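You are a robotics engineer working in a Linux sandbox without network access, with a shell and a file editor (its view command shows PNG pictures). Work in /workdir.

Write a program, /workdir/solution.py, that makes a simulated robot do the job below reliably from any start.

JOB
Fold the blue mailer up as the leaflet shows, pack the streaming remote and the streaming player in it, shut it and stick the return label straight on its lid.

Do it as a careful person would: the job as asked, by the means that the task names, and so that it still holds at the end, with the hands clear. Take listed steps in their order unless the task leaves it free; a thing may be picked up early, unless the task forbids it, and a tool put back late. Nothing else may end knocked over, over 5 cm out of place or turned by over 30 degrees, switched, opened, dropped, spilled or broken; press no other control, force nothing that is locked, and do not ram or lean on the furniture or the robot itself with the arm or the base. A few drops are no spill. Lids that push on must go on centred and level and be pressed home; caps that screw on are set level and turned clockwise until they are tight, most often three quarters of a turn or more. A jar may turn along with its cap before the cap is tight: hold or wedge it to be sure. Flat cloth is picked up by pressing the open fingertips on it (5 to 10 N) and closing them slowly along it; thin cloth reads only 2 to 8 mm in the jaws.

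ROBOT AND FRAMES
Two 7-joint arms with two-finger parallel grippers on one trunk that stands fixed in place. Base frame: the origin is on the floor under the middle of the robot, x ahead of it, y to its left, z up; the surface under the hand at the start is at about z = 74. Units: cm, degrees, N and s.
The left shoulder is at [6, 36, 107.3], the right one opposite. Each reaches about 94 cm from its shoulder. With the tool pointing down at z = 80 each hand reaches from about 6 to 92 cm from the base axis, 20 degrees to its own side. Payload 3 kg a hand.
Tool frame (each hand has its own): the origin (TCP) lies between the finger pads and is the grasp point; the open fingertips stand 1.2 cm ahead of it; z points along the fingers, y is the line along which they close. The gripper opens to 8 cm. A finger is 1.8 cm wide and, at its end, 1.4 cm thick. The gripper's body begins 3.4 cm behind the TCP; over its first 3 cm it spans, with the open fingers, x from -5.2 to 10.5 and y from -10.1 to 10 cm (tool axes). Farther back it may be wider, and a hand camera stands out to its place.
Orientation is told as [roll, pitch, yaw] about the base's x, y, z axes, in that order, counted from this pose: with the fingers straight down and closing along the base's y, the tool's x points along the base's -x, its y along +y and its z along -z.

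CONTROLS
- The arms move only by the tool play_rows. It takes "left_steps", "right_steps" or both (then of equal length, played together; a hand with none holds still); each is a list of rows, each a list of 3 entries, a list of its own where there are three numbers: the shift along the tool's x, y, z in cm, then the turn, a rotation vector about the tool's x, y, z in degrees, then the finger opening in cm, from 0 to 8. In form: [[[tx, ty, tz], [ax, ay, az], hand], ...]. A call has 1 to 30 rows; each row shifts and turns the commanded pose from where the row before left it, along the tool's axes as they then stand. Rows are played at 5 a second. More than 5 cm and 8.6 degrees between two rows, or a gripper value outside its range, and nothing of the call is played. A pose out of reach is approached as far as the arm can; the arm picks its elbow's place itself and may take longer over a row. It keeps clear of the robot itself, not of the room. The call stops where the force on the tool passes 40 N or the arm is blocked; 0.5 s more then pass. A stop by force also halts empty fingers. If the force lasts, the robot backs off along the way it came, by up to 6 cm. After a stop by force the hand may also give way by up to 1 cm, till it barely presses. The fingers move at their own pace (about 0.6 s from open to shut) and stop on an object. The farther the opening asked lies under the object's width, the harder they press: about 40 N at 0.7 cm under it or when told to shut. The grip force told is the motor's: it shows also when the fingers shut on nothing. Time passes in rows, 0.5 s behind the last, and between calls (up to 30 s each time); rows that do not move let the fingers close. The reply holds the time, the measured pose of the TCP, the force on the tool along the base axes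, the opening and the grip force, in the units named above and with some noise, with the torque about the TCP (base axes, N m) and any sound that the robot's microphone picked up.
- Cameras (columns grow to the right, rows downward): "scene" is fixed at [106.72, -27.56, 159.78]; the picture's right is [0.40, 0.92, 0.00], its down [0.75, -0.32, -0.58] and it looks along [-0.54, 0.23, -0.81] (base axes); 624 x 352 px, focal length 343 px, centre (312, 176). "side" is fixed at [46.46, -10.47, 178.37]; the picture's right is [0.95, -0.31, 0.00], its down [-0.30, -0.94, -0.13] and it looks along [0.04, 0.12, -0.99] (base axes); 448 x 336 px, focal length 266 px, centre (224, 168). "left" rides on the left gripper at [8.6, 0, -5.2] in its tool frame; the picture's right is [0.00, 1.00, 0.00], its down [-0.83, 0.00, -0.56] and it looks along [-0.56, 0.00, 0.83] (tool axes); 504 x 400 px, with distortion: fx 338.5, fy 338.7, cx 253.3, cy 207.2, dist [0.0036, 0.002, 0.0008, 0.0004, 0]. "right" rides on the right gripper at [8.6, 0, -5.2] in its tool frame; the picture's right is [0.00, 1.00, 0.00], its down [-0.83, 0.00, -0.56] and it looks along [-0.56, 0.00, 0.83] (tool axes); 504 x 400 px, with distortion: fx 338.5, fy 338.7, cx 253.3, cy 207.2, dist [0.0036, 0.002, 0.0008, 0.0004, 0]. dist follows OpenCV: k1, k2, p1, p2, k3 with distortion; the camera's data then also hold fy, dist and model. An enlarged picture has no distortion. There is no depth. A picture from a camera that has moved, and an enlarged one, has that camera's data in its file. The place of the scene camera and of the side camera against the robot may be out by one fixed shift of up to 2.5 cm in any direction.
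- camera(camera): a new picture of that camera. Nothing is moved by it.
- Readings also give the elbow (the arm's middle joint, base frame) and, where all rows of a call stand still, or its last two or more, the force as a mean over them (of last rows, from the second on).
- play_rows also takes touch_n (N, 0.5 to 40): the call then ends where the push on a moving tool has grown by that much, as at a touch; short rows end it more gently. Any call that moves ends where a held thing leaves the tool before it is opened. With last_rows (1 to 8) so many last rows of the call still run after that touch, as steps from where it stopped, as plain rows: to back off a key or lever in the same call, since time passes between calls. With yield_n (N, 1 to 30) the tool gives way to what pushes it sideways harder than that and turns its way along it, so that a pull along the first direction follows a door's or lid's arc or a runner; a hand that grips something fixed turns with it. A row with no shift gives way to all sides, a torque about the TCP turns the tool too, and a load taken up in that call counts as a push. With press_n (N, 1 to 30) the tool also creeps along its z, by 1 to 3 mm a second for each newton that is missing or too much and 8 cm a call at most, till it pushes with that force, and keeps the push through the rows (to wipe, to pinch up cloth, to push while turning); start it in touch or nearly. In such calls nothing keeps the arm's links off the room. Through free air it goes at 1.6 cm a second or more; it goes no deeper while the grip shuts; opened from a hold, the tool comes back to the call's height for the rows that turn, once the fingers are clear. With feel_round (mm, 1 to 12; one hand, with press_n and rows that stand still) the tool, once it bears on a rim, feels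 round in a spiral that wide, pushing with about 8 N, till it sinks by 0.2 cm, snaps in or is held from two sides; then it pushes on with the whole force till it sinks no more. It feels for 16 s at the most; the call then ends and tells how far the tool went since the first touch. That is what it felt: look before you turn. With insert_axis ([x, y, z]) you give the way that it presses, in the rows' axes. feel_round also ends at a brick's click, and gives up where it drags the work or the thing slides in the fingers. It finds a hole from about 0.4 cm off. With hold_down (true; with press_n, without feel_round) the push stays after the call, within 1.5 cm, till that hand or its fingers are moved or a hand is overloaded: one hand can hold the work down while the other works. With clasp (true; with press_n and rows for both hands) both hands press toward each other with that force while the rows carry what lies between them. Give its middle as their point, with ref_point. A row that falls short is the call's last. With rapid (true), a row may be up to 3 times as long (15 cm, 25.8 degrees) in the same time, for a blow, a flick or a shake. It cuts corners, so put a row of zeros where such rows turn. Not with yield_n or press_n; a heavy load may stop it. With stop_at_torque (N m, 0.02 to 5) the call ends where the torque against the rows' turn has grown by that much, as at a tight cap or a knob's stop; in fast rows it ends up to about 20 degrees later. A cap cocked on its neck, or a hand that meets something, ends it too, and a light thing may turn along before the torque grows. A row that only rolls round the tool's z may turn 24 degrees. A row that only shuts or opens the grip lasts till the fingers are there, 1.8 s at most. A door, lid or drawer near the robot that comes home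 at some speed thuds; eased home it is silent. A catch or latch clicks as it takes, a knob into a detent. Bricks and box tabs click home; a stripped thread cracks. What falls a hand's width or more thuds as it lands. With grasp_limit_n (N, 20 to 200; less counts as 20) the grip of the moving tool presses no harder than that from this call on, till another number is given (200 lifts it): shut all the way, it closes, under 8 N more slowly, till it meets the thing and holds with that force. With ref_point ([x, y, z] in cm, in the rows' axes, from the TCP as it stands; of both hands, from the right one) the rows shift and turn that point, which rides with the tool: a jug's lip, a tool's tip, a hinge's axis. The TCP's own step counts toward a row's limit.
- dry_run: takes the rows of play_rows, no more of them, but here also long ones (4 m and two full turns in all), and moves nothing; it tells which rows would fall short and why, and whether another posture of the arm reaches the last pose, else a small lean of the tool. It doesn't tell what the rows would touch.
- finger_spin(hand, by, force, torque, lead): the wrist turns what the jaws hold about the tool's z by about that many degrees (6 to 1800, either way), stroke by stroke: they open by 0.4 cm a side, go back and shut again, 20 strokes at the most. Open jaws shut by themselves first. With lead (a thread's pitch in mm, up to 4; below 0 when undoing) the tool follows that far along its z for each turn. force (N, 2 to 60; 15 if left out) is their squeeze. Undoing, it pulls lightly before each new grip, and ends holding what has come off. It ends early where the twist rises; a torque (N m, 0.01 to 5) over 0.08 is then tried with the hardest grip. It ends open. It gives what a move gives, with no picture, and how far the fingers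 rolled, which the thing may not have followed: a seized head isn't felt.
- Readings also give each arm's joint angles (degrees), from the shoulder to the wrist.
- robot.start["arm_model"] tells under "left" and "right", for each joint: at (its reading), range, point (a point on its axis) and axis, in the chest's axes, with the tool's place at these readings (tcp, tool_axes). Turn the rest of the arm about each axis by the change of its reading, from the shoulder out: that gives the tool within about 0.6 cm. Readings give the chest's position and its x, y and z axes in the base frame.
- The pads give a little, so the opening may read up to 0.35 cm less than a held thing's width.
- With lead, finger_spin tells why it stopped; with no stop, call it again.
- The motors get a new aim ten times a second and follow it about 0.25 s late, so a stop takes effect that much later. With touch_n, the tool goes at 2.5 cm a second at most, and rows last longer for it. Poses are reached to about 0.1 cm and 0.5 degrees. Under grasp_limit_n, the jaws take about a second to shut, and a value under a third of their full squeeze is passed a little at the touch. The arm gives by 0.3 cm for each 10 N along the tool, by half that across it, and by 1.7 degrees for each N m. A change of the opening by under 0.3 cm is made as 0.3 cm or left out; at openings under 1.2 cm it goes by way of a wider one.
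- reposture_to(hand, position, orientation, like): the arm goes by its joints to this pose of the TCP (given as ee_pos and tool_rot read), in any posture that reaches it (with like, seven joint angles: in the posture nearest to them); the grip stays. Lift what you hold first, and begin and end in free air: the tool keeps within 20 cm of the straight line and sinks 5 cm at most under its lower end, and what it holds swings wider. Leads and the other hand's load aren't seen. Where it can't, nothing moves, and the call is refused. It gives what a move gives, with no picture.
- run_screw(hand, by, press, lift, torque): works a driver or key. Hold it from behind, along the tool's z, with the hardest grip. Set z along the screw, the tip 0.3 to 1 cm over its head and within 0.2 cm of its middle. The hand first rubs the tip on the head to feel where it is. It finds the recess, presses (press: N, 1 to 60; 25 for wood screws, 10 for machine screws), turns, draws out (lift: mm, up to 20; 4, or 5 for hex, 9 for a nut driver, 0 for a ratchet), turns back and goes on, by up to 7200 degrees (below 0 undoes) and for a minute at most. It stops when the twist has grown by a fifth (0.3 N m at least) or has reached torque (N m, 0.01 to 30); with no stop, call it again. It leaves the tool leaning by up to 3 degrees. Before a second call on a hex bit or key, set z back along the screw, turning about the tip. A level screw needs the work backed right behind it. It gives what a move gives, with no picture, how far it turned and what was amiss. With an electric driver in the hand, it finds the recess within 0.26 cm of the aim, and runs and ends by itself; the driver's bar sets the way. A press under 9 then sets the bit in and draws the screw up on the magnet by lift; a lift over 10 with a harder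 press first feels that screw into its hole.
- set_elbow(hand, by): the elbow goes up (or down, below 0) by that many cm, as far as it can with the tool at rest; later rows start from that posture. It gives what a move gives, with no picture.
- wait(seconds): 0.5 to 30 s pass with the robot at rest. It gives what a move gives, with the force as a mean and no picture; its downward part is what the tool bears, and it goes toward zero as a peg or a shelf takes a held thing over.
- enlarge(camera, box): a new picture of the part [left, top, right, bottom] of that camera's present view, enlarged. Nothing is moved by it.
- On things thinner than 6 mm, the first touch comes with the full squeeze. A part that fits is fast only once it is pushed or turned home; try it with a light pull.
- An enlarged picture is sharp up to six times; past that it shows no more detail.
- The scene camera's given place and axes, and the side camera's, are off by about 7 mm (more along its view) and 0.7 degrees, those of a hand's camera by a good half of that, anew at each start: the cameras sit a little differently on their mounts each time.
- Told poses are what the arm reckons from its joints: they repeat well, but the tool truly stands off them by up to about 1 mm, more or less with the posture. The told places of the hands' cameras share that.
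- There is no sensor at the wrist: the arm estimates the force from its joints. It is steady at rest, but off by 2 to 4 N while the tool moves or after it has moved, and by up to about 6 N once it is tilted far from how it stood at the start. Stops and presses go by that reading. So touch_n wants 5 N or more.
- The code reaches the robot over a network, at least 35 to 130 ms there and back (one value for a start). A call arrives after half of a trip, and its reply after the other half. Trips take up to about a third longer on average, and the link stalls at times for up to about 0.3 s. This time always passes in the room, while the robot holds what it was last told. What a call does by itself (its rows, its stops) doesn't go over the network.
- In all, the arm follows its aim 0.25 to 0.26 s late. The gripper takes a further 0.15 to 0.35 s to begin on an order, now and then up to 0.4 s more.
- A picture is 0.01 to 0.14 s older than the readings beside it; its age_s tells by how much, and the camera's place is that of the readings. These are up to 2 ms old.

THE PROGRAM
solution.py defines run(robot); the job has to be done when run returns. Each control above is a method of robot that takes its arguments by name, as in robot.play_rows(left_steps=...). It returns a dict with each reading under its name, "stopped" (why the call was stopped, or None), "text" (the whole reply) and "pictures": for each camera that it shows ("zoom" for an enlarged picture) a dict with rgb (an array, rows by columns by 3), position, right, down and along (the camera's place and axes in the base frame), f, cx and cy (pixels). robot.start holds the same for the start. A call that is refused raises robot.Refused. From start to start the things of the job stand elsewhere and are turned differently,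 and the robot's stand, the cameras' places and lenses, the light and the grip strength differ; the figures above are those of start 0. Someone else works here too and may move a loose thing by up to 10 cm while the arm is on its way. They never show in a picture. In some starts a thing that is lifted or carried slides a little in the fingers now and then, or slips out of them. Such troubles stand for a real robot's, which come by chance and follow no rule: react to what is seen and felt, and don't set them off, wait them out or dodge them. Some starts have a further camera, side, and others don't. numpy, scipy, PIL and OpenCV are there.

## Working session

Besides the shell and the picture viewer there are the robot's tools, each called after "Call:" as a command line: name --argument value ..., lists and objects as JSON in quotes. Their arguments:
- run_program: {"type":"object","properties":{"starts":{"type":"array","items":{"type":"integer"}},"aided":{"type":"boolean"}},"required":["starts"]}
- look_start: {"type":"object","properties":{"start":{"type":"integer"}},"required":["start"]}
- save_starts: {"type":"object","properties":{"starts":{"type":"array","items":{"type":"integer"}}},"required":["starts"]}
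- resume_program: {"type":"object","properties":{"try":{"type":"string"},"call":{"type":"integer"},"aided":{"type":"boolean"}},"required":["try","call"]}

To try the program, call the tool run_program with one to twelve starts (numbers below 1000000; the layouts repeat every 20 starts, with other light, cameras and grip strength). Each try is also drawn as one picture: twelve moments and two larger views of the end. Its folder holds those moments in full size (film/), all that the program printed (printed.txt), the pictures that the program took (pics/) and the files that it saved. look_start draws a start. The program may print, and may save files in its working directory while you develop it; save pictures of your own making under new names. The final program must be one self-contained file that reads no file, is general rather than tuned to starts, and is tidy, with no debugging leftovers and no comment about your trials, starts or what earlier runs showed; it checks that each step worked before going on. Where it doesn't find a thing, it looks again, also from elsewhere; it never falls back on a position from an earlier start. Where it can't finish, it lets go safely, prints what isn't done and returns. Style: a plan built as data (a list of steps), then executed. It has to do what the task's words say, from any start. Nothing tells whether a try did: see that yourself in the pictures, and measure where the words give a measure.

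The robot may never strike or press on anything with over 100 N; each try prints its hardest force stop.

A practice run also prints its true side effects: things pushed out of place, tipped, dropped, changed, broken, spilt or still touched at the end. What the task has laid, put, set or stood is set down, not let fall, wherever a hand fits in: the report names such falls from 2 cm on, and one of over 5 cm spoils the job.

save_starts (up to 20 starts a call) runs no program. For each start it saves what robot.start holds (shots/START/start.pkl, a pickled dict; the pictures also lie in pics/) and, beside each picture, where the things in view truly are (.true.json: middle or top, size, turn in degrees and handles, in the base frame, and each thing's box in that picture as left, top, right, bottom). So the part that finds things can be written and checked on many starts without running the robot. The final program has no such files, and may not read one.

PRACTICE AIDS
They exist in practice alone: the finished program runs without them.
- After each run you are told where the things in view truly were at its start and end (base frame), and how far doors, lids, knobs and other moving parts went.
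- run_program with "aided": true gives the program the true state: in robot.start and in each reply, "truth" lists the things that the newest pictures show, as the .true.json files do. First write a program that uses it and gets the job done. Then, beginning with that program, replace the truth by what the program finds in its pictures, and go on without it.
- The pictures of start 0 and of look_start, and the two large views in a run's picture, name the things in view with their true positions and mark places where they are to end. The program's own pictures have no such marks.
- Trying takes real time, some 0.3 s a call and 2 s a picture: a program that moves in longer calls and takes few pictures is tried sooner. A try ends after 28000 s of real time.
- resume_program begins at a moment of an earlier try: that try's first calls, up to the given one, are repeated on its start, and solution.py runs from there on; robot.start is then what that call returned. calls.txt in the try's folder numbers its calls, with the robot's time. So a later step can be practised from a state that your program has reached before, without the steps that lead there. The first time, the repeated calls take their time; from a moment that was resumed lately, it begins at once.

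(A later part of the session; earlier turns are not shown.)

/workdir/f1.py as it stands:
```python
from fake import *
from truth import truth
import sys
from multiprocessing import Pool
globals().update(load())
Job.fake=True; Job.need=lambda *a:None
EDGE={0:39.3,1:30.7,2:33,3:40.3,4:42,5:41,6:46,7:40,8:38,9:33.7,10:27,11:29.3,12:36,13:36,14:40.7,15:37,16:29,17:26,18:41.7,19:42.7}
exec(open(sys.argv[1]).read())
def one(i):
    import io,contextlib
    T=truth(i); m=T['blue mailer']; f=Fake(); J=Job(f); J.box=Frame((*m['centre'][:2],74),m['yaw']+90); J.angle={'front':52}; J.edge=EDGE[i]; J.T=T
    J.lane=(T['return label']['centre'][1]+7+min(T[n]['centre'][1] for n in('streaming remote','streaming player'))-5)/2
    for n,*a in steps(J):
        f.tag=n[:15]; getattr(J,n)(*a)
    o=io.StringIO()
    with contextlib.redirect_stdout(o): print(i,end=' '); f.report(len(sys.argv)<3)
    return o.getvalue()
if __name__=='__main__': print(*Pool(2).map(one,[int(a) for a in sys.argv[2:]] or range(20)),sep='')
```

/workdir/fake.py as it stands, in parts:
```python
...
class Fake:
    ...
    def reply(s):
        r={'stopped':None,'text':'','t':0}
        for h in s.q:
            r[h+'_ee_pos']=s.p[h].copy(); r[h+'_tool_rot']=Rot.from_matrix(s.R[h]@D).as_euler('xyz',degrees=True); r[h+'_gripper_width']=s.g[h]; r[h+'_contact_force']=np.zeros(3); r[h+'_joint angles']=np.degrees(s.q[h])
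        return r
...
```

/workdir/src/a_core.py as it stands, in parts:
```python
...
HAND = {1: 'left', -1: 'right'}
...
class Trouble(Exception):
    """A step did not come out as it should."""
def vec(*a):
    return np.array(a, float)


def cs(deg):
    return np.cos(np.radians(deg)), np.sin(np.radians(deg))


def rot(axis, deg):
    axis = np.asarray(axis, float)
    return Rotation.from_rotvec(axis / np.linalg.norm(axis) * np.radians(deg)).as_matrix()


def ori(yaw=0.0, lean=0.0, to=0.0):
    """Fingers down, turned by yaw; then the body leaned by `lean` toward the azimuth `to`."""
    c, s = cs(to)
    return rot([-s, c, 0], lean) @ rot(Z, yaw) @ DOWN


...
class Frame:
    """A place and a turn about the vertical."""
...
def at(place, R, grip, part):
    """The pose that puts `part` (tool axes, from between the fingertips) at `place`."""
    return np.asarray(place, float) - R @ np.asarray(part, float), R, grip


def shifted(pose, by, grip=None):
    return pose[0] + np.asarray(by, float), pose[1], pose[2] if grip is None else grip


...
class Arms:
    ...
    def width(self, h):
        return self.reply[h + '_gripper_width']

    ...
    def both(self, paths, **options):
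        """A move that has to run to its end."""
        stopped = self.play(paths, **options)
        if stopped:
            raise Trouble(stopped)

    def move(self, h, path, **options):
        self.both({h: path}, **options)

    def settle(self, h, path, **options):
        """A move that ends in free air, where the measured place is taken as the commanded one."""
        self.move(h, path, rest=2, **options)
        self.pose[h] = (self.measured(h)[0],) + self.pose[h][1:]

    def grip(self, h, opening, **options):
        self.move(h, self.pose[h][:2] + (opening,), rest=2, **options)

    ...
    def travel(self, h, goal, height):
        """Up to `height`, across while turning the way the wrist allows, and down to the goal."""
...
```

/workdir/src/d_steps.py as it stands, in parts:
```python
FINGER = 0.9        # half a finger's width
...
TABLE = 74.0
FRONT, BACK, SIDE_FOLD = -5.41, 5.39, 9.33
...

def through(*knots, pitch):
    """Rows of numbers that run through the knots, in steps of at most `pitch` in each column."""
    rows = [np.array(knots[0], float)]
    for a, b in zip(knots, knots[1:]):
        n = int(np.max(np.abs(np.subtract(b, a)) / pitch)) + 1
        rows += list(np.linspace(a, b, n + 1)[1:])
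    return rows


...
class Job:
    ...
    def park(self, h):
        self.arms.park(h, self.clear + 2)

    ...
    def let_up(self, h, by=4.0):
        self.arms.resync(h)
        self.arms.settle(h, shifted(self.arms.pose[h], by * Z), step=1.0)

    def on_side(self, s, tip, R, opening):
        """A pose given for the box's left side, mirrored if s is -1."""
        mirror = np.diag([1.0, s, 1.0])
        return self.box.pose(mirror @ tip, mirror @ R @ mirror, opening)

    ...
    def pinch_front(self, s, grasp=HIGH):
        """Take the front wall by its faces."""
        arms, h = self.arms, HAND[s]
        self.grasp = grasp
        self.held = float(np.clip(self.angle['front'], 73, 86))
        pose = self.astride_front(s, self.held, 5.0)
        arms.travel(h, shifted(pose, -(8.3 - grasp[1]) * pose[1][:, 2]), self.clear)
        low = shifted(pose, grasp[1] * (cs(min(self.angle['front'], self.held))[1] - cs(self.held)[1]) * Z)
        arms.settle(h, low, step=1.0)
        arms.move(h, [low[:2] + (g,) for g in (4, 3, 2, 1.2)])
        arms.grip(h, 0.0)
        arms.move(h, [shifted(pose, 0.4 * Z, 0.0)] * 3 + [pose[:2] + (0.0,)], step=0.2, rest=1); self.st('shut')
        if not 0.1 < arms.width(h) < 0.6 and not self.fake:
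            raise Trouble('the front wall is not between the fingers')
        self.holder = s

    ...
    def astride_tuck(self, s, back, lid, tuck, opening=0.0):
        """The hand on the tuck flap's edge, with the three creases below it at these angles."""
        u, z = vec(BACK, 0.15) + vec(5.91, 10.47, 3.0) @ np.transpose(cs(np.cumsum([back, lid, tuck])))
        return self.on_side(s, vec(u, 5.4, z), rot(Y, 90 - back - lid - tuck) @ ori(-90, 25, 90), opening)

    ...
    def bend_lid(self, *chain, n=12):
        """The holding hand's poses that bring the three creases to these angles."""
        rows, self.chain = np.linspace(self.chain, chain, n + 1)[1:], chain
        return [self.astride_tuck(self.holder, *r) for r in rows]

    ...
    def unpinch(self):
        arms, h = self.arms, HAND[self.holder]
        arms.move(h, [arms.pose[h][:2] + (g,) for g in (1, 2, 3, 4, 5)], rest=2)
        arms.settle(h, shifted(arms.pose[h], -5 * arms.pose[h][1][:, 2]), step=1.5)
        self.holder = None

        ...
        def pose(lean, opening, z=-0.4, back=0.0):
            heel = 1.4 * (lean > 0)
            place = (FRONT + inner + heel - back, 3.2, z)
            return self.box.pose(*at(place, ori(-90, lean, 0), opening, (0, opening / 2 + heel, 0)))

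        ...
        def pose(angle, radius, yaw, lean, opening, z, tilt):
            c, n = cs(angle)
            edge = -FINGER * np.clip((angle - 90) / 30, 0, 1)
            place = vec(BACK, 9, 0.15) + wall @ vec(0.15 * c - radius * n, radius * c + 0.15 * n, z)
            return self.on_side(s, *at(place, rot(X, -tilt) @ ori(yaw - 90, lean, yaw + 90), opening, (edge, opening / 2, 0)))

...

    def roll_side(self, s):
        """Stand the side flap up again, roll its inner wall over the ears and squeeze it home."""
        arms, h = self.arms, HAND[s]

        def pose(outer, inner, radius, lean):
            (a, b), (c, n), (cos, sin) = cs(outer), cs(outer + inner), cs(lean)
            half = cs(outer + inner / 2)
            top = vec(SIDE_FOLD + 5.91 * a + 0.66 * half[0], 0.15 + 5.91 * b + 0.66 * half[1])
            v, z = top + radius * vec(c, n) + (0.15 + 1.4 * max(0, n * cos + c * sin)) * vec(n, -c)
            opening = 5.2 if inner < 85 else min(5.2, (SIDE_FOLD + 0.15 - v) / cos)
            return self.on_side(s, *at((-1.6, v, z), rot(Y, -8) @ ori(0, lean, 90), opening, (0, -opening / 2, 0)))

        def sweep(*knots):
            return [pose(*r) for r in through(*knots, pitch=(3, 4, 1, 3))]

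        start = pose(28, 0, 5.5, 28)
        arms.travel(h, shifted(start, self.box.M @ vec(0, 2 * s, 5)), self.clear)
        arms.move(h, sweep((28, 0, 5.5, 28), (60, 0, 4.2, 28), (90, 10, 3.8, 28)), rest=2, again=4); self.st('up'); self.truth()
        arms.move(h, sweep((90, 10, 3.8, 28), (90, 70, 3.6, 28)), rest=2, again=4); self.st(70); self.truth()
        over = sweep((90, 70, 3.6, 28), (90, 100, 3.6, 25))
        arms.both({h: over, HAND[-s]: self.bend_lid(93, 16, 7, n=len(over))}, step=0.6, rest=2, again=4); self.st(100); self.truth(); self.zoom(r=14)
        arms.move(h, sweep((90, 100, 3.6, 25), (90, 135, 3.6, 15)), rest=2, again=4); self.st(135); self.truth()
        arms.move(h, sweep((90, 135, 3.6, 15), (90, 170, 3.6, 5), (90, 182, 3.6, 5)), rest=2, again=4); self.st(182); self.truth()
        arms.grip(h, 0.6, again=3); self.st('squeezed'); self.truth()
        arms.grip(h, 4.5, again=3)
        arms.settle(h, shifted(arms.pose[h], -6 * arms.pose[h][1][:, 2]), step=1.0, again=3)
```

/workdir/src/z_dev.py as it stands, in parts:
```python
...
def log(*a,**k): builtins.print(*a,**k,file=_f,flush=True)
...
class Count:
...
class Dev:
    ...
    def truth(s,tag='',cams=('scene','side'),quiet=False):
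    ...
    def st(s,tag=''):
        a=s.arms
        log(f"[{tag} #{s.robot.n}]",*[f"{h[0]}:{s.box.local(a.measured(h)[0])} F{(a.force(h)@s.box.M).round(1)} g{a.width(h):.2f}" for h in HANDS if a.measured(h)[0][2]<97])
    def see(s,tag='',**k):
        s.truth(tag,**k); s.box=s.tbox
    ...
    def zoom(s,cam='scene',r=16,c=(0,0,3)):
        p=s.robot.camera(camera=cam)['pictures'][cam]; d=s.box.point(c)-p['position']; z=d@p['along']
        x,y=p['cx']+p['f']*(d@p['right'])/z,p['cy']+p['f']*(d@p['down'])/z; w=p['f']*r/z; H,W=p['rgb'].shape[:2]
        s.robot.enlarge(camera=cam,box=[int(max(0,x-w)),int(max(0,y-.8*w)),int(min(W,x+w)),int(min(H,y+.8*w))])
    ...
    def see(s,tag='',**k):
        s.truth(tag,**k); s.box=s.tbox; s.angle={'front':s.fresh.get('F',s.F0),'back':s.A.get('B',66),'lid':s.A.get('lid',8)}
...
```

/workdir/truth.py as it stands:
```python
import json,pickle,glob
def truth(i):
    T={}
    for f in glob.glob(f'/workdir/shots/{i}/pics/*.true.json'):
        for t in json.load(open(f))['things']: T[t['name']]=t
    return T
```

```bash
cd /workdir && ./lg 170
```

```text
/workdir/runs/058_start12
  <start #2> B=90 F=89 LI=6 RBE=90 RFE=90 RI=32 RO=90 lid=18 tuck=8 | box [55.6  -2.82] 0.8 z 74.2 tilt 0
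  >> the right wrist leant on something, up to 5 N
[low #3] l:[ 0.9   5.6  18.89] F[3.6 0.7 2.4] g0.29 r:[-1.64 -7.45  1.89] F[ 1.  -1.4  2.4] g4.07
  < #5> B=90 F=89 LFE=84 LI=6 RBE=90 RFE=90 RI=45 RO=90 lid=16 tuck=10 | box [55.4  -2.74] 1.4 z 74.2 tilt 0
[3.2 #6] l:[ 0.85  5.52 18.86] F[1.4 0.7 3.6] g0.29 r:[-1.65 -7.88  1.82] F[1.4 0.9 2.5] g3.26
   grip 3.6
  < #7> B=90 F=89 LFE=84 LI=6 RBE=90 RFE=90 RO=90 lid=16 tuck=9 | box [55.4  -2.77] 1.4 z 74.2 tilt 0
[2.8 #8] l:[ 0.84  5.53 18.87] F[1.5 0.2 2.8] g0.29 r:[-1.64 -8.05  1.81] F[1.1 1.5 2.8] g2.86
   grip 2.9
  < #9> B=90 F=89 LBE=86 LI=6 RBE=90 RFE=90 RO=90 lid=16 tuck=9 | box [55.4  -2.74] 1.4 z 74.2 tilt 0
[2.4 #10] l:[ 0.82  5.47 18.85] F[ 1.5 -0.6  2.5] g0.29 r:[-1.66 -8.26  1.81] F[2.3 2.1 3.5] g2.60
   grip 7.2
  < #11> B=91 F=89 LBE=86 LI=6 RBE=90 RFE=90 RO=90 lid=16 tuck=9 | box [55.41 -2.79] 1.1 z 74.2 tilt 0
[2.0 #12] l:[ 0.83  5.47 18.83] F[1.6 0.6 1.5] g0.29 r:[-1.65 -8.36  1.81] F[1.9 2.  2. ] g2.46
   grip 14.7
  < #13> B=91 F=89 LBE=86 LI=6 RBE=89 RFE=89 RO=89 lid=16 tuck=8 | box [55.5  -2.82] 0.8 z 74.2 tilt 0
[1.6 #14] l:[ 0.82  5.4  18.79] F[ 0.3 -1.   0.7] g0.29 r:[-1.65 -8.6   1.84] F[0.9 1.6 3.3] g2.24
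   grip 20.7
  < #15> B=91 F=89 LBE=87 LI=6 RBE=89 RFE=89 RO=89 lid=16 tuck=8 | box [55.5  -2.92] 0.8 z 74.2 tilt 0
[1.2 #16] l:[ 0.8   5.37 18.79] F[-0.2 -3.7  1.6] g0.29 r:[-1.71 -8.66  1.85] F[0.7 5.2 3.3] g2.22
   grip 25.5
  < #17> B=91 F=89 LBE=87 LI=6 RBE=89 RFE=89 RO=89 lid=15 tuck=9 | box [55.41 -2.99] 1.1 z 74.2 tilt 0
[0.6 #18] l:[ 0.76  5.3  18.81] F[ 0.2 -6.3  1.6] g0.29 r:[-1.7  -8.83  1.87] F[1.7 9.5 2.9] g2.20
   grip 25.2
  < #19> B=91 F=89 LBE=87 LI=6 RBE=89 RFE=89 RO=89 lid=15 tuck=9 | box [55.4  -3.14] 1.4 z 74.2 tilt 0
[lean4 #20] l:[ 0.79  5.52 18.84] F[-1.1  1.1  4.1] g0.29 r:[-1.68 -8.51  1.9 ] F[ 0.1 -0.9  3.1] g1.94
   grip 22.9
  < #21> B=91 F=89 LBE=87 LI=6 RBE=89 RFE=89 RO=89 lid=16 tuck=9 | box [55.41 -2.79] 1.1 z 74.2 tilt 0
[lean8 #22] l:[ 0.77  5.51 18.86] F[-0.6  1.3  3.7] g0.29 r:[-1.7  -8.61  1.96] F[-1.2 -1.4  2.1] g1.67
   grip 16.8
  < #23> B=91 F=89 LBE=87 LI=6 RBE=89 RFE=89 RO=89 lid=16 tuck=8 | box [55.5  -2.69] 0.8 z 74.2 tilt 0
[lean12 #24] l:[ 0.76  5.49 18.87] F[-0.6  0.1  3.8] g0.29 r:[-1.71 -8.67  1.99] F[0.6 1.9 2.3] g1.52
   grip 26.4
  < #25> B=91 F=89 LBE=87 LI=6 RBE=90 RFE=89 RO=89 lid=16 tuck=8 | box [55.5  -2.69] 0.8 z 74.2 tilt 1
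[lean0 #26] l:[ 0.84  5.57 18.81] F[-0.2  3.6  2.3] g0.29 r:[-1.66 -8.75  2.02] F[ 1.2 -5.2  5.3] g1.39
   grip 25.7
  < #27> B=91 F=89 LBE=87 LI=6 RBE=90 RFE=90 RO=90 RW=-2 lid=16 tuck=8 | box [55.51 -2.72] 0.6 z 74.2 tilt 0
  < #30> B=91 F=89 LBE=87 LI=6 RBE=90 RFE=89 RO=89 RW=-4 lid=16 tuck=8 | box [55.5  -2.89] 0.8 z 74.2 tilt 0
```

```bash
cd /workdir && cat > src/y_dbg.py <<'E'


def run(robot):
    robot=Count(robot)
    J=type('J',(Job,Dev),{})(robot); arms=J.arms
    J.see('start'); J.clear=TABLE+26; s=-1; h='right'
    arms.pose['left']=arms.pose['left'][:2]+(0.0,)
    def outer(z,opening,lean): return J.on_side(s,*at((-1.6,SIDE_FOLD+0.15,z),rot(Y,-8)@ori(0,lean,90),opening,(0,opening/2,0)))
    arms.move(h,[outer(3.4,4.0,6),outer(1.9,4.0,0)],step=.4,again=3,rest=2); J.st('low')
    arms.move(h,[outer(1.9,g,0) for g in (3.4,2.8,2.2)],again=3)
    for lean in (0,4,8,12,16,8,0,-4,4,12,0):
        w=arms.width(h)-.1; p=outer(1.9,min(w,2.2),lean); arms.move(h,p[:2]+(0.0,),turn=2,again=3,rest=3); J.st(f'lean{lean}'); log('   grip',arms.reply['right_grasp_force'])
    arms.grip(h,4.5,again=3); arms.settle(h,[outer(3.4,4.5,6),outer(8,4.5,20)],step=1); J.park('right'); J.truth(); J.zoom('side',r=7,c=(0,-7,2))
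E
./mk y_dbg.py
```

```text
(no output)
```

Call:
resume_program --try "057_start12" --call 272 --aided true

```text
start 12: the program ran to its end; ended at 515 s after 24 calls; force stops 0; side effects: rp box flap is still touched; picture: runs/059_start12/film.png
truly, at the start (base frame, cm): blue mailer middle [55.3, -5.3, 74.1], turned -87.0 degrees; streaming remote middle [47.3, 25.4, 74.8], turned -68.0 degrees; blue mailer inside top [55.7, -5.3, 74.3], turned -87.0 degrees; streaming player middle [65.1, 24.0, 74.8], turned -109.0 degrees; return label middle [59.4, -44.0, 81.5], turned -78.0 degrees; blue mailer right inner wall middle [56.2, -24.1, 74.1], turned to 0.0 degrees (shut 90.0, open 0.0); blue mailer right wall top middle [56.1, -20.9, 74.1], turned to 0.0 degrees (shut 90.0, open 0.0); blue mailer right outer wall middle [55.9, -17.6, 74.1], turned to -0.0 degrees (shut 90.0, open 0.0); blue mailer right front ear middle [47.7, -17.1, 74.1], turned to -0.0 degrees (shut 90.0, open 0.0); blue mailer right back ear middle [64.1, -16.3, 74.1], turned to 0.0 degrees (shut 90.0, open 0.0); label feeder middle [63.4, -43.1, 77.7], turned -78.0 degrees; blue mailer front wall middle [47.0, -5.8, 74.1], turned to 0.0 degrees (shut 90.0, open 0.0); blue mailer right lid wing middle [72.4, -14.8, 74.1], turned to 0.0 degrees (shut 90.0, open 0.0); blue mailer left inner wall middle [54.3, 13.5, 74.1], turned to 0.0 degrees (shut 90.0, open 0.0); blue mailer back wall middle [63.6, -4.9, 74.1], turned to -0.0 degrees (shut 90.0, open 0.0); blue mailer left wall top middle [54.5, 10.2, 74.1], turned to 0.0 degrees (shut 90.0, open 0.0)
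truly, at the end (base frame, cm): blue mailer middle [55.1, -6.4, 75.9], turned -94.0 degrees; streaming remote middle [47.3, 25.4, 74.8], turned -68.0 degrees; blue mailer inside top [55.5, -6.4, 76.1], turned -94.0 degrees; streaming player middle [65.1, 24.0, 74.8], turned -109.0 degrees; return label middle [59.4, -44.0, 81.5], turned -78.0 degrees; blue mailer tuck flap middle [56.0, -3.0, 93.7], turned to 6.5 degrees (shut 90.0, open 0.0); blue mailer left lid wing middle [59.5, 5.5, 84.6], turned to 0.0 degrees (shut 90.0, open 0.0); blue mailer lid middle [58.8, -4.6, 86.6], turned to 18.1 degrees (shut 90.0, open 0.0); blue mailer left inner wall middle [56.4, 10.3, 79.6], turned to 6.5 degrees (shut 90.0, open 0.0); blue mailer left front ear middle [52.7, 3.4, 77.0], turned to 84.2 degrees (shut 90.0, open 0.0); blue mailer left back ear middle [58.8, 2.8, 76.9], turned to 86.9 degrees (shut 90.0, open 0.0); blue mailer left wall top middle [56.2, 8.1, 77.3], turned to 9.1 degrees (shut 90.0, open 0.0); blue mailer back wall middle [60.4, -6.3, 78.8], turned to 91.3 degrees (shut 90.0, open 0.0); blue mailer left outer wall middle [56.0, 5.3, 75.6], turned to 41.0 degrees (shut 90.0, open 0.0); blue mailer front wall middle [49.7, -5.4, 78.8], turned to 89.0 degrees (shut 90.0, open 0.0); blue mailer right lid wing middle [58.0, -14.8, 88.6], turned to -0.9 degrees (shut 90.0, open 0.0)
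truly, parts that move: blue mailer right inner wall turns from 90 (shut) to 0 (open) degrees: 0 at the start, 0 to 110.1 on the way, 97.1 at the end; blue mailer right wall top turns from 90 (shut) to 0 (open) degrees: 0 at the start, 0 to 99.4 on the way, 82.2 at the end; blue mailer right outer wall turns from 90 (shut) to 0 (open) degrees: -0 at the start, -0 to 90.4 on the way, 89.6 at the end; blue mailer right front ear turns from 90 (shut) to 0 (open) degrees: -0 at the start, -0 to 90 on the way, 89.5 at the end; blue mailer right back ear turns from 90 (shut) to 0 (open) degrees: 0 at the start, 0 to 0 on the way, 0 at the end; blue mailer front wall turns from 90 (shut) to 0 (open) degrees: 0 at the start, 0 to 89 on the way, 89 at the end; blue mailer right lid wing turns from 90 (shut) to 0 (open) degrees: 0 at the start, -7.3 to 0 on the way, -0.9 at the end; blue mailer left inner wall turns from 90 (shut) to 0 (open) degrees: 0 at the start, 0 to 6.5 on the way, 6.5 at the end
```

```bash
cd /workdir && ./lg 170; cp $(ls runs/059*/pics/*zoom.png | tail -1) v/a.png
```

```text
/workdir/runs/059_start12
  <start #2> B=90 F=89 LI=6 RFE=90 RI=32 RO=90 RT=99 lid=18 tuck=8 | box [55.6  -2.82] 0.8 z 74.2 tilt 0
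  >> the right wrist leant on something, up to 5 N
[low #3] l:[ 0.9   5.6  18.89] F[3.6 0.7 2.4] g0.29 r:[-1.64 -7.45  1.89] F[ 1.  -1.4  2.4] g4.07
  >> the right wrist leant on something, up to 5 N
[lean0 #5] l:[ 0.8   5.48 18.82] F[0.3 0.5 1.8] g0.29 r:[-1.64 -8.47  1.84] F[ 3.1 -1.5  3.6] g2.27
   grip 24.8
[lean4 #6] l:[ 0.78  5.49 18.85] F[ 0.4 -0.5  2.7] g0.29 r:[-1.69 -8.45  1.88] F[ 2.3 -0.   1.4] g2.00
   grip 23.7
[lean8 #7] l:[ 0.79  5.49 18.87] F[-0.1  0.5  3.8] g0.29 r:[-1.67 -8.59  1.93] F[2.6 0.9 0.8] g1.72
   grip 25.8
[lean12 #8] l:[ 0.75  5.47 18.91] F[-0.6  0.   5.2] g0.29 r:[-1.7  -8.69  1.97] F[0.7 2.3 1.6] g1.47
   grip 24.7
[lean16 #9] l:[ 0.74  5.43 18.91] F[-0.2 -1.6  4.9] g0.29 r:[-1.71 -8.71  2.  ] F[0.4 4.2 2.6] g1.54
   grip 26.0
[lean8 #10] l:[ 0.79  5.48 18.88] F[0.2 0.6 2.6] g0.29 r:[-1.67 -8.8   2.01] F[-0.9 -1.6  6.4] g1.30
   grip 20.1
[lean0 #11] l:[ 0.82  5.52 18.81] F[0.4 2.2 2.5] g0.29 r:[-1.68 -8.88  2.04] F[-0.1 -0.4  5.5] g1.23
   grip 18.0
  >> the right wrist leant on something, up to 7 N
[lean-4 #12] l:[ 0.91  5.64 18.82] F[3.8 3.8 1.2] g0.29 r:[-1.67 -8.91  2.05] F[-1.4 -0.5  8.9] g1.32
   grip 20.6
[lean4 #13] l:[ 0.81  5.5  18.84] F[ 0.6 -0.3  1.9] g0.29 r:[-1.66 -8.87  2.04] F[-0.3 -1.2  8.4] g1.10
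   grip 25.1
[lean12 #14] l:[ 0.76  5.44 18.87] F[-0.4 -2.1  4. ] g0.29 r:[-1.72 -8.91  1.97] F[1.3 4.2 1.9] g1.19
   grip 26.1
  >> heard: click, click
[lean0 #15] l:[ 0.81  5.52 18.84] F[-0.3  1.5  3.1] g0.29 r:[-1.68 -8.95  1.94] F[ 1.6 -2.3  6.5] g0.95
   grip 25.7
    swing@19 r [-11 -24  -1 144   0  61 -11] 
  < #22> B=91 F=89 LBE=87 LFE=84 LI=6 LO=41 LT=9 RT=82 lid=18 tuck=6 | box [55.11 -6.45] -4.3 z 75.9 tilt 11
```

View /workdir/v/a.png

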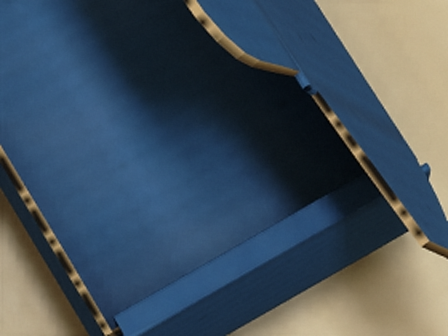

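```bash
cd /workdir && python3 - <<'E'
s=open('src/d_steps.py').read()
i=s.index("    def roll_side(self, s):")
s=s[:i]+'''    def roll_side(self, s, erect):
        """Stand the side flap up again and roll its inner wall over the ears."""
        arms, h = self.arms, HAND[s]

        def pose(outer, inner, radius, lean):
            (a, b), (c, n), (cos, sin) = cs(outer), cs(outer + inner), cs(lean)
            half = cs(outer + inner / 2)
            top = vec(SIDE_FOLD + 5.91 * a + 0.66 * half[0], 0.15 + 5.91 * b + 0.66 * half[1])
            v, z = top + radius * vec(c, n) + (0.15 + 1.4 * max(0, n * cos + c * sin)) * vec(n, -c)
            opening = 5.2 if inner < 85 else min(5.2, (SIDE_FOLD + 0.15 - v) / cos)
            return self.on_side(s, *at((-1.6, v, z), rot(Y, -8) @ ori(0, lean, 90), opening, (0, -opening / 2, 0)))

        def sweep(*knots):
            return [pose(*r) for r in through(*knots, pitch=(3, 4, 1, 3))]

        start = pose(28, 0, 5.5, 28)
        arms.travel(h, shifted(start, self.box.M @ vec(0, 2 * s, 5)), self.clear)
        arms.move(h, sweep((28, 0, 5.5, 28), (60, 0, 4.2, 28), (90, 10, 3.8, 28)), rest=2); self.st('up'); self.truth()
        arms.move(h, sweep((90, 10, 3.8, 28), (90, 70, 3.6, 28)), rest=2); self.st(70); self.truth()
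        over = {h: sweep((90, 70, 3.6, 28), (90, 100, 3.6, 25))}
        if erect:
            over[HAND[-s]] = self.bend_lid(93, 16, 7, n=len(over[h]))
        arms.both(over, step=0.6, rest=2); self.st(100); self.truth()
        arms.move(h, sweep((90, 100, 3.6, 25), (90, 135, 3.6, 15)), rest=2); self.st(135); self.truth()

    def latch_side(self, s):
        """Squeeze the double wall and rock the hand, which walks the tabs over the floor into their slots."""
        arms, h = self.arms, HAND[s]

        def pose(z, gap, lean, opening=None):
            tip, R, _ = at((-1.6, SIDE_FOLD + 0.15, z), rot(Y, -8) @ ori(0, lean, 90), gap, (0, gap / 2, 0))
            return self.on_side(s, tip, R, gap if opening is None else opening)

        arms.move(h, [pose(3.4, 4, 6), pose(1.9, 4, 0), pose(1.9, 3.4, 0), pose(1.9, 2.8, 0), pose(1.9, 2.2, 0)], step=0.4)
        for lean in (0, 6, 12, 16, 8) + (0, 6, 13, 6) * 8:
            arms.move(h, pose(1.9, min(arms.width(h) - 0.1, 2.2), lean, 0.0), turn=2, rest=2); self.st(lean)
            if lean == 0 and arms.width(h) < 1.03:
                return
        if not self.fake:
            raise Trouble('the tabs have not clicked home')

    def leave_side(self, s):
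        arms, h = self.arms, HAND[s]
        arms.grip(h, 3.5)
        arms.settle(h, shifted(arms.pose[h], -6 * arms.pose[h][1][:, 2]), step=1.0)

    def hold_corner(self, s, force=25.0):
        """Press the box on the table with one fingertip on the front wall and one on the side wall."""
        arms, h = self.arms, HAND[s]
        pose = self.on_side(s, vec(-2.5, 6.1, 6.25), ori(-45, 22, 135), 6.8)
        arms.travel(h, shifted(pose, 1.5 * Z), self.clear)
        arms.move(h, pose, step=0.15, rest=1)
        arms.move(h, pose, rest=10, press_n=force, hold_down=True, insert_axis=(-Z @ pose[1]).tolist()); self.st('corner')

    def fold_wing(self, s):
        """Turn the lid's wing in with the shut fingers, pushing near the lid's hinge."""
        lid = rot(Y, -self.angle['lid'])

        def pose(angle, radius, yaw, off=0.0):
            (c, n), R = cs(angle), rot(Z, yaw) @ ori(-90, 55, 90)
            normal = vec(c, n, 0)
            off += 0.15 + np.abs(normal @ R[:, :2]) @ (FINGER, 1.4)
            return self.on_side(s, vec(BACK, 8.2, 6.06) + lid @ (vec(-n, c, 0) * radius + off * normal + 4.5 * Z), lid @ R, 0.0)

        arms, h = self.arms, HAND[s]
        knots = (0, 3.4, 0), (60, 3.9, 10), (100, 3.9, 15), (140, 3.7, 25), (185, 3.5, 30)
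        arms.travel(h, pose(0, 7.5, 0, 1.0), self.clear)
        arms.move(h, [pose(0, 3.4, 0, 1.0)], step=1.0); self.st('at')
        for a, b in zip(knots, knots[1:]):
            arms.move(h, [pose(*r) for r in through(a, b, pitch=(4, 1, 5))]); self.st(b[0]); self.truth()
        arms.move(h, [pose(*r) for r in through((185, 3.5, 30, 0), (100, 3.9, 15, 0), (70, 3.9, 10, 0.5), (70, 3.9, 10, 4), pitch=(8, 1, 5, 1))])
'''
s=s.replace("return self.on_side(s, vec(u, 5.4, z), rot(Y, 90 - back - lid - tuck) @ ori(-90, 25, 90), opening)","return self.on_side(s, vec(u, 5.4, z), rot(Y, 90 - back - lid - tuck) @ ori(-90, 25, 90), opening)")
open('src/d_steps.py','w').write(s)
E
cat > s2.py <<'E'
import os
def bend(J,*c): J.arms.move(HAND[J.holder],J.bend_lid(*c))
def seta(J,**k): pass
Job.bend=bend
Job.lid=lambda J,a: J.angle.update(lid=a)
def steps(J):
    J.box=Frame((float(os.environ.get('X',55)),J.lane+3,74),0); J.angle={'front':90,'back':66,'lid':8}; J.clear=100
    return [('pinch_tuck',1),('roll_side',-1,True),('bend',90,-2,3),('latch_side',-1),('bend',90,-24,10),('unpinch',),('park','left'),('leave_side',-1),('hold_corner',-1),('roll_side',1,False),('latch_side',1),('leave_side',1),('lid',-5),('fold_wing',1),('let_up','right'),('park','right'),('hold_corner',1),('fold_wing',-1)]
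E
sed -i 's/f.tag=n\[:15\]/f.tag=(n+str(a[0] if a else ""))[:15]/' f1.py; python3 f1.py s2.py 12; ./f3 s2.py
```

```text
12   pinch_tuck1      gap 37.7 hand2/hand2  err 0.0 margin  31 l4 own  25 low 19.9 hand2
!!roll_side-1      gap  4.2 box/bulge    err 0.0 margin  27 l6 own  25 low  3.4 hand2
  bend90           gap  7.0 hand1/bulge  err 0.0 margin  30 l6 own  28 low 18.9 hand2
  latch_side-1     gap  9.1 hand2/w6     err 0.0 margin  36 r4 own  28 low  6.3 hand2
  unpinch          gap 12.2 hand2/w6     err 0.0 margin  63 l2 own  48 low 20.1 cam
  parkleft         gap 15.4 hand2/w6     err 0.0 margin  30 l4 own  24 low 27.1 cam
  leave_side-1     gap 41.5 sh/fore2     err 0.0 margin  35 r4 own  27 low  6.3 hand2
  hold_corner-1    gap 38.1 hand1/hand1  err 0.0 margin  25 r6 own  23 low  8.6 cam
!!roll_side1       gap  3.4 hand1/hand1  err 0.0 margin  29 l4 own  22 low  3.4 hand2
!!latch_side1      gap  1.4 hand1/box    err 0.0 margin  42 l6 own  33 low  6.3 hand2
!!leave_side1      gap  1.7 hand1/box    err 0.0 margin  47 l4 own  34 low  6.3 hand2
!!fold_wing1       gap  2.8 hand2/box    err 0.0 margin  44 l5 own  29 low  5.6 cam
  let_upright      gap 17.0 hand2/hand2  err 0.0 margin  27 r6 own  22 low  9.6 cam
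  parkright        gap 17.5 hand2/hand2  err 0.0 margin  27 r4 own  21 low 16.1 cam
  hold_corner1     gap 28.3 hand1/hand2  err 0.0 margin  30 l6 own  27 low  8.6 cam
  fold_wing-1      gap  4.9 hand1/hand2  err 0.0 margin  31 r4 own  25 low  5.6 cam

roll_side1 | gap 3.4 hand1/hand1 n 20 | err []
latch_side1 | gap 1.4 hand1/box n 20 | err []
leave_side1 | gap 1.6 hand1/box n 20 | err []
fold_wing1 | gap 2.7 hand2/box n 20 | err []
roll_side-1 | gap 2.7 box/bulge n 5 | err []
```

```bash
cd /workdir && sed -i "s/vec(-2.5, 6.1, 6.25), ori(-45, 22, 135), 6.8)/vec(-2.6, 6.6, 6.25), ori(-50, 30, 140), 6.0)/" src/d_steps.py && sed -i "s/('hold_corner',-1),('roll_side',1,False),('latch_side',1),('leave_side',1),/('pinch_front',-1),('roll_side',1,False),('latch_side',1),('unpinch',),('park','right'),('leave_side',1),('park','left'),('hold_corner',-1),/" s2.py && sed -i "s/np.clip(self.angle\['front'\], 73, 86)/np.clip(self.angle['front'], 73, 89)/" src/d_steps.py; python3 f1.py s2.py 12; ./f3 s2.py
```

```text
12   pinch_tuck1      gap 37.7 hand2/hand2  err 0.0 margin  31 l4 own  25 low 19.9 hand2
!!roll_side-1      gap  4.2 box/bulge    err 0.0 margin  27 l6 own  25 low  3.4 hand2
  bend90           gap  7.0 hand1/bulge  err 0.0 margin  30 l6 own  28 low 18.9 hand2
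  latch_side-1     gap  9.1 hand2/w6     err 0.0 margin  36 r4 own  28 low  6.3 hand2
!!unpinch          gap  2.7 hand1/box    err 0.0 margin  33 r4 own  26 low  4.8 cam
  parkleft         gap 15.4 hand2/w6     err 0.0 margin  30 l4 own  24 low 15.6 hand2
  leave_side-1     gap 41.5 sh/fore2     err 0.0 margin  35 r4 own  27 low  6.3 hand2
  pinch_front-1    gap 38.2 hand1/hand1  err 0.0 margin  30 r4 own  26 low  4.8 cam
!!roll_side1       gap  4.3 hand2/box    err 0.0 margin  29 l4 own  22 low  3.4 hand2
!!latch_side1      gap  1.9 hand1/box    err 0.0 margin  42 l6 own  33 low  6.3 hand2
  parkright        gap  7.3 knob/box     err 0.0 margin  25 r4 own  23 low 13.1 cam
  leave_side1      gap 31.9 knob/hand2   err 0.0 margin  47 l4 own  34 low  6.3 hand2
  hold_corner-1    gap 37.1 hand1/bulge  err 0.1 margin  22 r4 own  22 low  7.0 cam
  fold_wing1       gap  7.0 hand2/hand1  err 0.0 margin  31 l4 own  25 low  5.6 cam
  let_upright      gap 18.6 hand2/hand2  err 0.0 margin  37 r6 own  27 low  8.0 cam
  hold_corner1     gap 29.9 hand1/hand2  err 0.0 margin  16 l6 own  25 low  7.0 cam
  fold_wing-1      gap  7.0 hand1/hand2  err 0.0 margin  31 r4 own  25 low  5.6 cam

unpinch | gap 2.7 hand1/box n 20 | err []
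roll_side1 | gap 4.3 hand2/box n 0 | err []
latch_side1 | gap 1.9 hand1/box n 20 | err []
roll_side-1 | gap 2.7 box/bulge n 5 | err []
```

```bash
cd /workdir && sed -i "s/('pinch_front',-1),('roll_side',1,False),('latch_side',1),('unpinch',),('park','right'),('leave_side',1),('park','left'),('hold_corner',-1),/('hold_corner',-1),('roll_side',1,False),('latch_side',1),('leave_side',1),/" s2.py; python3 f1.py s2.py 12 | tail -9
```

```text
!!roll_side1       gap  4.3 hand1/box    err 0.0 margin  29 l4 own  22 low  3.4 hand2
!!latch_side1      gap  2.2 hand1/box    err 0.0 margin  42 l6 own  33 low  6.3 hand2
!!leave_side1      gap  2.3 hand1/box    err 0.0 margin  47 l4 own  34 low  6.3 hand2
!!fold_wing1       gap -1.9 hand1/bulge  err 0.0 margin  44 l5 own  29 low  5.6 cam
  let_upright      gap 18.6 hand2/hand2  err 0.0 margin  37 r6 own  27 low  8.0 cam
  parkright        gap 18.9 hand2/hand2  err 0.0 margin  25 r4 own  23 low 14.6 cam
  hold_corner1     gap 29.9 hand1/hand2  err 0.0 margin  16 l6 own  25 low  7.0 cam
  fold_wing-1      gap  7.0 hand1/hand2  err 0.0 margin  31 r4 own  25 low  5.6 cam
```

```bash
cd /workdir && python3 - <<'E'
s=open('src/d_steps.py').read()
i=s.index("    def hold_corner("); j=s.index("    def fold_wing(")
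s=s[:i]+'''    def hold_rim(self, s, hold, force=25.0):
        """Press the box on the table by the tops of its walls."""
        arms, h = self.arms, HAND[s]
        pose = self.on_side(s, *hold)
        arms.travel(h, shifted(pose, 1.5 * Z), self.clear)
        arms.move(h, pose, step=0.15, rest=1)
        arms.move(h, pose, rest=10, press_n=force, hold_down=True, insert_axis=(-Z @ pose[1]).tolist()); self.st('rim')

'''+s[j:]
s=s.replace("\n\n\ndef through(","""
CORNER = vec(-2.6, 6.6, 6.35), ori(-50, 30, 140), 6.0       # a fingertip each on the front and the side wall
SIDE_TOP = vec(-3.4, 8.9, 6.6), rot(Y, -15) @ ori(-90, 30, 90), 0.0


def through(""",1)
open('src/d_steps.py','w').write(s)
E
sed -i "s/('hold_corner',-1),('roll_side',1,False),('latch_side',1),('leave_side',1),/('hold_rim',-1,SIDE_TOP),('roll_side',1,False),('latch_side',1),('let_up','right'),('park','right'),('leave_side',1),('park','left'),('hold_rim',-1,CORNER),/; s/('hold_corner',1)/('hold_rim',1,CORNER)/" s2.py; python3 f1.py s2.py 12 | tail -12
cat > src/y_run.py <<'E'


def run(robot):
    robot=Count(robot)
    J=type('J',(Job,Dev),{})(robot); arms=J.arms
    J.see('start'); J.edge=36; J.clear=TABLE+26; J.holder=1; J.chain=(93,16,7); J.box=Frame((56.01,-2.86,74),0.7)
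    arms.pose['left']=arms.pose['left'][:2]+(0.0,)
    arms.move('left',J.bend_lid(90,-2,3)); J.see('back')
    J.latch_side(-1); arms.move('left',J.bend_lid(90,-26,10)); J.st('bent'); J.truth('bent'); J.unpinch(); J.park('left'); J.leave_side(-1); J.park('right'); J.see('free')
    J.hold_rim(-1,SIDE_TOP,15); J.see('held'); J.roll_side(1,False); J.latch_side(1); J.let_up('right'); J.park('right'); J.leave_side(1); J.park('left'); J.see('free'); J.zoom(); J.zoom('side')
    J.hold_rim(-1,CORNER); J.see('held'); J.fold_wing(1); J.park('left'); J.see('wing'); J.zoom()
E
./mk
```

```text
  parkleft         gap 15.4 hand2/w6     err 0.0 margin  30 l4 own  24 low 15.6 hand2
  leave_side-1     gap 41.5 sh/fore2     err 0.0 margin  35 r4 own  27 low  6.3 hand2
  hold_rim-1       gap 37.1 hand1/bulge  err 0.1 margin  22 r4 own  22 low  7.1 cam
  roll_side1       gap  7.4 hand1/box    err 0.0 margin  29 l4 own  22 low  3.4 hand2
  latch_side1      gap  5.2 hand1/box    err 0.0 margin  42 l6 own  33 low  6.3 hand2
  let_upright      gap  6.4 hand1/box    err 0.0 margin  33 r4 own  27 low  8.1 cam
  parkright        gap  8.5 knob/box     err 0.0 margin  25 r4 own  23 low 14.6 cam
  leave_side1      gap 31.9 knob/hand2   err 0.0 margin  47 l4 own  34 low  6.3 hand2
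  fold_wing1       gap  7.0 hand2/hand1  err 0.0 margin  31 l4 own  25 low  5.6 cam
  hold_rim1        gap 29.9 hand1/hand2  err 0.0 margin  16 l6 own  25 low  7.1 cam
  fold_wing-1      gap  7.0 hand1/hand2  err 0.0 margin  31 r4 own  25 low  5.6 cam
```

Call:
resume_program --try "057_start12" --call 272 --aided true

```text
start 12: the program crashed; ended at 558 s after 47 calls; force stops 1, the hardest at 40 N; side effects: rp box right roll is still touched; rp box left side is still touched; rp box left inner is still touched; picture: runs/060_start12/film.png
truly, at the start (base frame, cm): blue mailer middle [55.3, -5.3, 74.1], turned -87.0 degrees; streaming remote middle [47.3, 25.4, 74.8], turned -68.0 degrees; blue mailer inside top [55.7, -5.3, 74.3], turned -87.0 degrees; streaming player middle [65.1, 24.0, 74.8], turned -109.0 degrees; return label middle [59.4, -44.0, 81.5], turned -78.0 degrees; blue mailer right inner wall middle [56.2, -24.1, 74.1], turned to 0.0 degrees (shut 90.0, open 0.0); blue mailer right wall top middle [56.1, -20.9, 74.1], turned to 0.0 degrees (shut 90.0, open 0.0); blue mailer right outer wall middle [55.9, -17.6, 74.1], turned to -0.0 degrees (shut 90.0, open 0.0); blue mailer right front ear middle [47.7, -17.1, 74.1], turned to -0.0 degrees (shut 90.0, open 0.0); blue mailer right back ear middle [64.1, -16.3, 74.1], turned to 0.0 degrees (shut 90.0, open 0.0); label feeder middle [63.4, -43.1, 77.7], turned -78.0 degrees; blue mailer front wall middle [47.0, -5.8, 74.1], turned to 0.0 degrees (shut 90.0, open 0.0); blue mailer right lid wing middle [72.4, -14.8, 74.1], turned to 0.0 degrees (shut 90.0, open 0.0); blue mailer left inner wall middle [54.3, 13.5, 74.1], turned to 0.0 degrees (shut 90.0, open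 0.0); blue mailer back wall middle [63.6, -4.9, 74.1], turned to -0.0 degrees (shut 90.0, open 0.0); blue mailer left wall top middle [54.5, 10.2, 74.1], turned to 0.0 degrees (shut 90.0, open 0.0)
truly, at the end (base frame, cm): blue mailer middle [55.7, -3.3, 74.2], turned -91.0 degrees; streaming remote middle [47.3, 25.4, 74.8], turned -68.0 degrees; blue mailer inside top [56.1, -3.3, 74.3], turned -91.0 degrees; streaming player middle [65.1, 24.0, 74.8], turned -109.0 degrees; return label middle [59.4, -44.0, 81.5], turned -78.0 degrees; blue mailer left front ear middle [52.7, 5.8, 77.0], turned to 89.5 degrees (shut 90.0, open 0.0); blue mailer left inner wall middle [55.8, 5.4, 77.3], turned to 104.8 degrees (shut 90.0, open 0.0); blue mailer left outer wall middle [55.8, 6.0, 77.1], turned to 89.8 degrees (shut 90.0, open 0.0); blue mailer left wall top middle [55.8, 5.7, 80.1], turned to 75.4 degrees (shut 90.0, open 0.0); blue mailer right wall top middle [55.5, -12.3, 80.1], turned to 85.7 degrees (shut 90.0, open 0.0); blue mailer left back ear middle [58.9, 5.7, 77.1], turned to 89.5 degrees (shut 90.0, open 0.0); blue mailer right inner wall middle [55.5, -11.9, 77.2], turned to 93.6 degrees (shut 90.0, open 0.0); blue mailer right outer wall middle [55.5, -12.6, 77.1], turned to 89.9 degrees (shut 90.0, open 0.0); blue mailer front wall middle [50.2, -3.2, 77.1], turned to 88.2 degrees (shut 90.0, open 0.0); blue mailer right lid wing middle [61.5, -13.8, 85.3], turned to -1.4 degrees (shut 90.0, open 0.0); blue mailer left lid wing middle [61.8, 7.0, 85.3], turned to 0.0 degrees (shut 90.0, open 0.0)
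truly, parts that move: blue mailer right inner wall turns from 90 (shut) to 0 (open) degrees: 0 at the start, 0 to 105.6 on the way, 93.6 at the end; blue mailer right wall top turns from 90 (shut) to 0 (open) degrees: 0 at the start, 0 to 99.4 on the way, 85.7 at the end; blue mailer right outer wall turns from 90 (shut) to 0 (open) degrees: -0 at the start, -0 to 90.4 on the way, 89.9 at the end; blue mailer right front ear turns from 90 (shut) to 0 (open) degrees: -0 at the start, -0 to 90 on the way, 89.5 at the end; blue mailer right back ear turns from 90 (shut) to 0 (open) degrees: 0 at the start, 0 to 0 on the way, 0 at the end; blue mailer front wall turns from 90 (shut) to 0 (open) degrees: 0 at the start, 0 to 89 on the way, 88.2 at the end; blue mailer right lid wing turns from 90 (shut) to 0 (open) degrees: 0 at the start, -1.4 to 0 on the way, -1.4 at the end; blue mailer left inner wall turns from 90 (shut) to 0 (open) degrees: 0 at the start, 0 to 104.9 on the way, 104.8 at the end
Traceback (most recent call last):
  File "solution.py", line 639, in run
    J.hold_rim(-1,SIDE_TOP,15); J.see('held'); J.roll_side(1,False); J.latch_side(1); J.let_up('right'); J.park('right'); J.leave_side(1); J.park('left'); J.see('free'); J.zoom(); J.zoom('side')
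                                                                     ~~~~~~~~~~~~^^^
  File "solution.py", line 521, in latch_side
    arms.move(h, pose(1.9, min(arms.width(h) - 0.1, 2.2), lean, 0.0), turn=2, rest=2); self.st(lean)
    ~~~~~~~~~^^^^^^^^^^^^^^^^^^^^^^^^^^^^^^^^^^^^^^^^^^^^^^^^^^^^^^^^^^^^^^^^^^^^^^^^
  File "solution.py", line 142, in move
    self.both({h: path}, **options)
    ~~~~~~~~~^^^^^^^^^^^^^^^^^^^^^^
  File "solution.py", line 139, in both
    raise Trouble(stopped)
<run_path>.Trouble: stopped in row 3 (right hand): the force on the tool passed its limit at 40 N (the readings are from after the stop); the commanded pose is now the measured one
```

```bash
cd /workdir && ./lg 170
```

```text
/workdir/runs/060_start12
  <start #2> B=90 F=89 LI=6 RFE=90 RI=32 RO=90 RT=99 lid=18 tuck=8 | box [55.6  -2.82] 0.8 z 74.2 tilt 0
  <back #5> B=88 F=89 LFE=84 RFE=90 RI=32 RO=90 RT=99 tuck=2 | box [55.71 -2.82] -0.0 z 74.2 tilt 0
[0 #7] l:[ 5.9  5.5 19.6] F[ 1.5 -0.1  2. ] g0.29 r:[-1.69 -8.43  1.84] F[ 0.6 -1.4  0.5] g2.27
[6 #8] l:[ 5.95  5.49 19.66] F[1.5 0.2 4. ] g0.29 r:[-1.68 -8.46  1.91] F[-1.  -2.3  0.5] g1.94
[12 #9] l:[ 5.96  5.49 19.68] F[0.7 0.9 5.6] g0.29 r:[-1.75 -8.6   1.97] F[-0.6 -0.8  0.8] g1.54
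[16 #10] l:[ 5.94  5.46 19.7 ] F[1.4 0.5 6.2] g0.29 r:[-1.75 -8.73  1.94] F[-1.5  1.5  2. ] g1.32
  >> heard: click, click
[8 #11] l:[ 5.88  5.41 19.68] F[ 1.5 -1.1  5.1] g0.29 r:[-1.72 -8.91  1.9 ] F[-1.8  1.   5.3] g1.06
[0 #12] l:[ 5.91  5.44 19.63] F[0.3 0.9 3.6] g0.29 r:[-1.68 -9.    1.9 ] F[-0.1  0.7  8. ] g0.95
[bent #13] l:[10.8   5.46 18.65] F[ 2.2 -0.9  6.7] g0.29 r:[-1.65 -9.04  1.9 ] F[0.5 0.3 6.1] g0.95
  <bent #15> B=84 F=88 LFE=84 RFE=90 RI=95 RO=90 RT=85 lid=-16 tuck=4 | box [55.9  -2.84] -0.6 z 74.1 tilt 0
    swing@19 l [-12 -24   0 144   0  61 -12] 
    swing@24 r [-10 -24  -1 144   0  61 -11] 
  <free #27> LI=6 LT=9 RFE=90 RO=90 RT=85 | box [55.7  -2.74] 0.0 z 74.1 tilt 0
[rim #30] r:[-3.42 -8.87  6.71] F[-0.6  1.7 15.8] g0.00
  <held #32> B=88 F=88 LBE=85 LFE=84 RFE=90 RI=94 RO=90 RT=86 | box [55.71 -2.72] -0.0 z 74.1 tilt 0
[up #34] l:[-1.41 12.08  9.47] F[1.3 0.1 1.4] g5.17 r:[-3.4 -8.9  6.7] F[-0.1  1.5 15.3] g0.00
  < #36> F=88 LBE=89 LFE=89 LI=9 LO=85 LT=13 RFE=90 RI=94 RO=90 RT=86 | box [55.73 -2.73] -0.3 z 74.2 tilt 0
[70 #37] l:[-1.37  7.92  6.85] F[ 0.9 -1.1  4.7] g5.19 r:[-3.38 -8.89  6.7 ] F[ 0.4  1.7 15.2] g0.00
  < #39> B=88 F=88 LBE=90 LFE=90 LI=20 LO=90 RFE=90 RI=94 RO=90 RT=86 | box [55.8  -2.72] -0.0 z 74.1 tilt 0
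[100 #40] l:[-1.41  7.35  5.1 ] F[ 2.2 -2.6  2.3] g4.71 r:[-3.37 -8.89  6.7 ] F[ 0.5  1.7 15.2] g0.00
  < #42> B=88 F=88 LI=19 LO=90 RFE=90 RI=94 RO=90 RT=86 | box [55.8  -2.72] -0.0 z 74.1 tilt 0
[135 #43] l:[-1.42  7.76  3.55] F[ 0.4 -0.1  3.5] g3.45 r:[-3.37 -8.9   6.7 ] F[ 0.4  1.5 15.1] g0.00
  < #45> B=88 F=88 LI=33 LO=90 RFE=90 RI=94 RO=90 RT=86 | box [55.8  -2.72] -0.0 z 74.1 tilt 0
  STOP@47 stopped in row 3 (right hand): the force on the tool passed its limit at 40 N (the readings are from after the
```

```bash
cd /workdir && python3 - <<'E'
s=open('src/d_steps.py').read()
s=s.replace("""            arms.move(h, pose(1.9, min(arms.width(h) - 0.1, 2.2), lean, 0.0), turn=2, rest=2); self.st(lean)
""","""            width = min(arms.width(h), 2.4)
            arms.move(h, pose(1.9, max(width - 0.35, 0.95), lean, max(width - 0.8, 0)), turn=2, rest=2); self.st(lean)
""")
open('src/d_steps.py','w').write(s)
E
cat > src/y_run.py <<'E'


def run(robot):
    robot=Count(robot)
    J=type('J',(Job,Dev),{})(robot); arms=J.arms
    J.see('start'); J.edge=36; J.clear=TABLE+26; J.box=Frame((55.71,-2.72,74),0)
    J.latch_side(1); J.let_up('right'); J.park('right'); J.leave_side(1); J.park('left'); J.see('free'); J.zoom(); J.zoom('side')
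    J.hold_rim(-1,CORNER); J.see('held'); J.angle['lid']=-6; J.fold_wing(1); J.park('left'); J.see('wing'); J.zoom()
E
./mk
```

```text
(no output)
```

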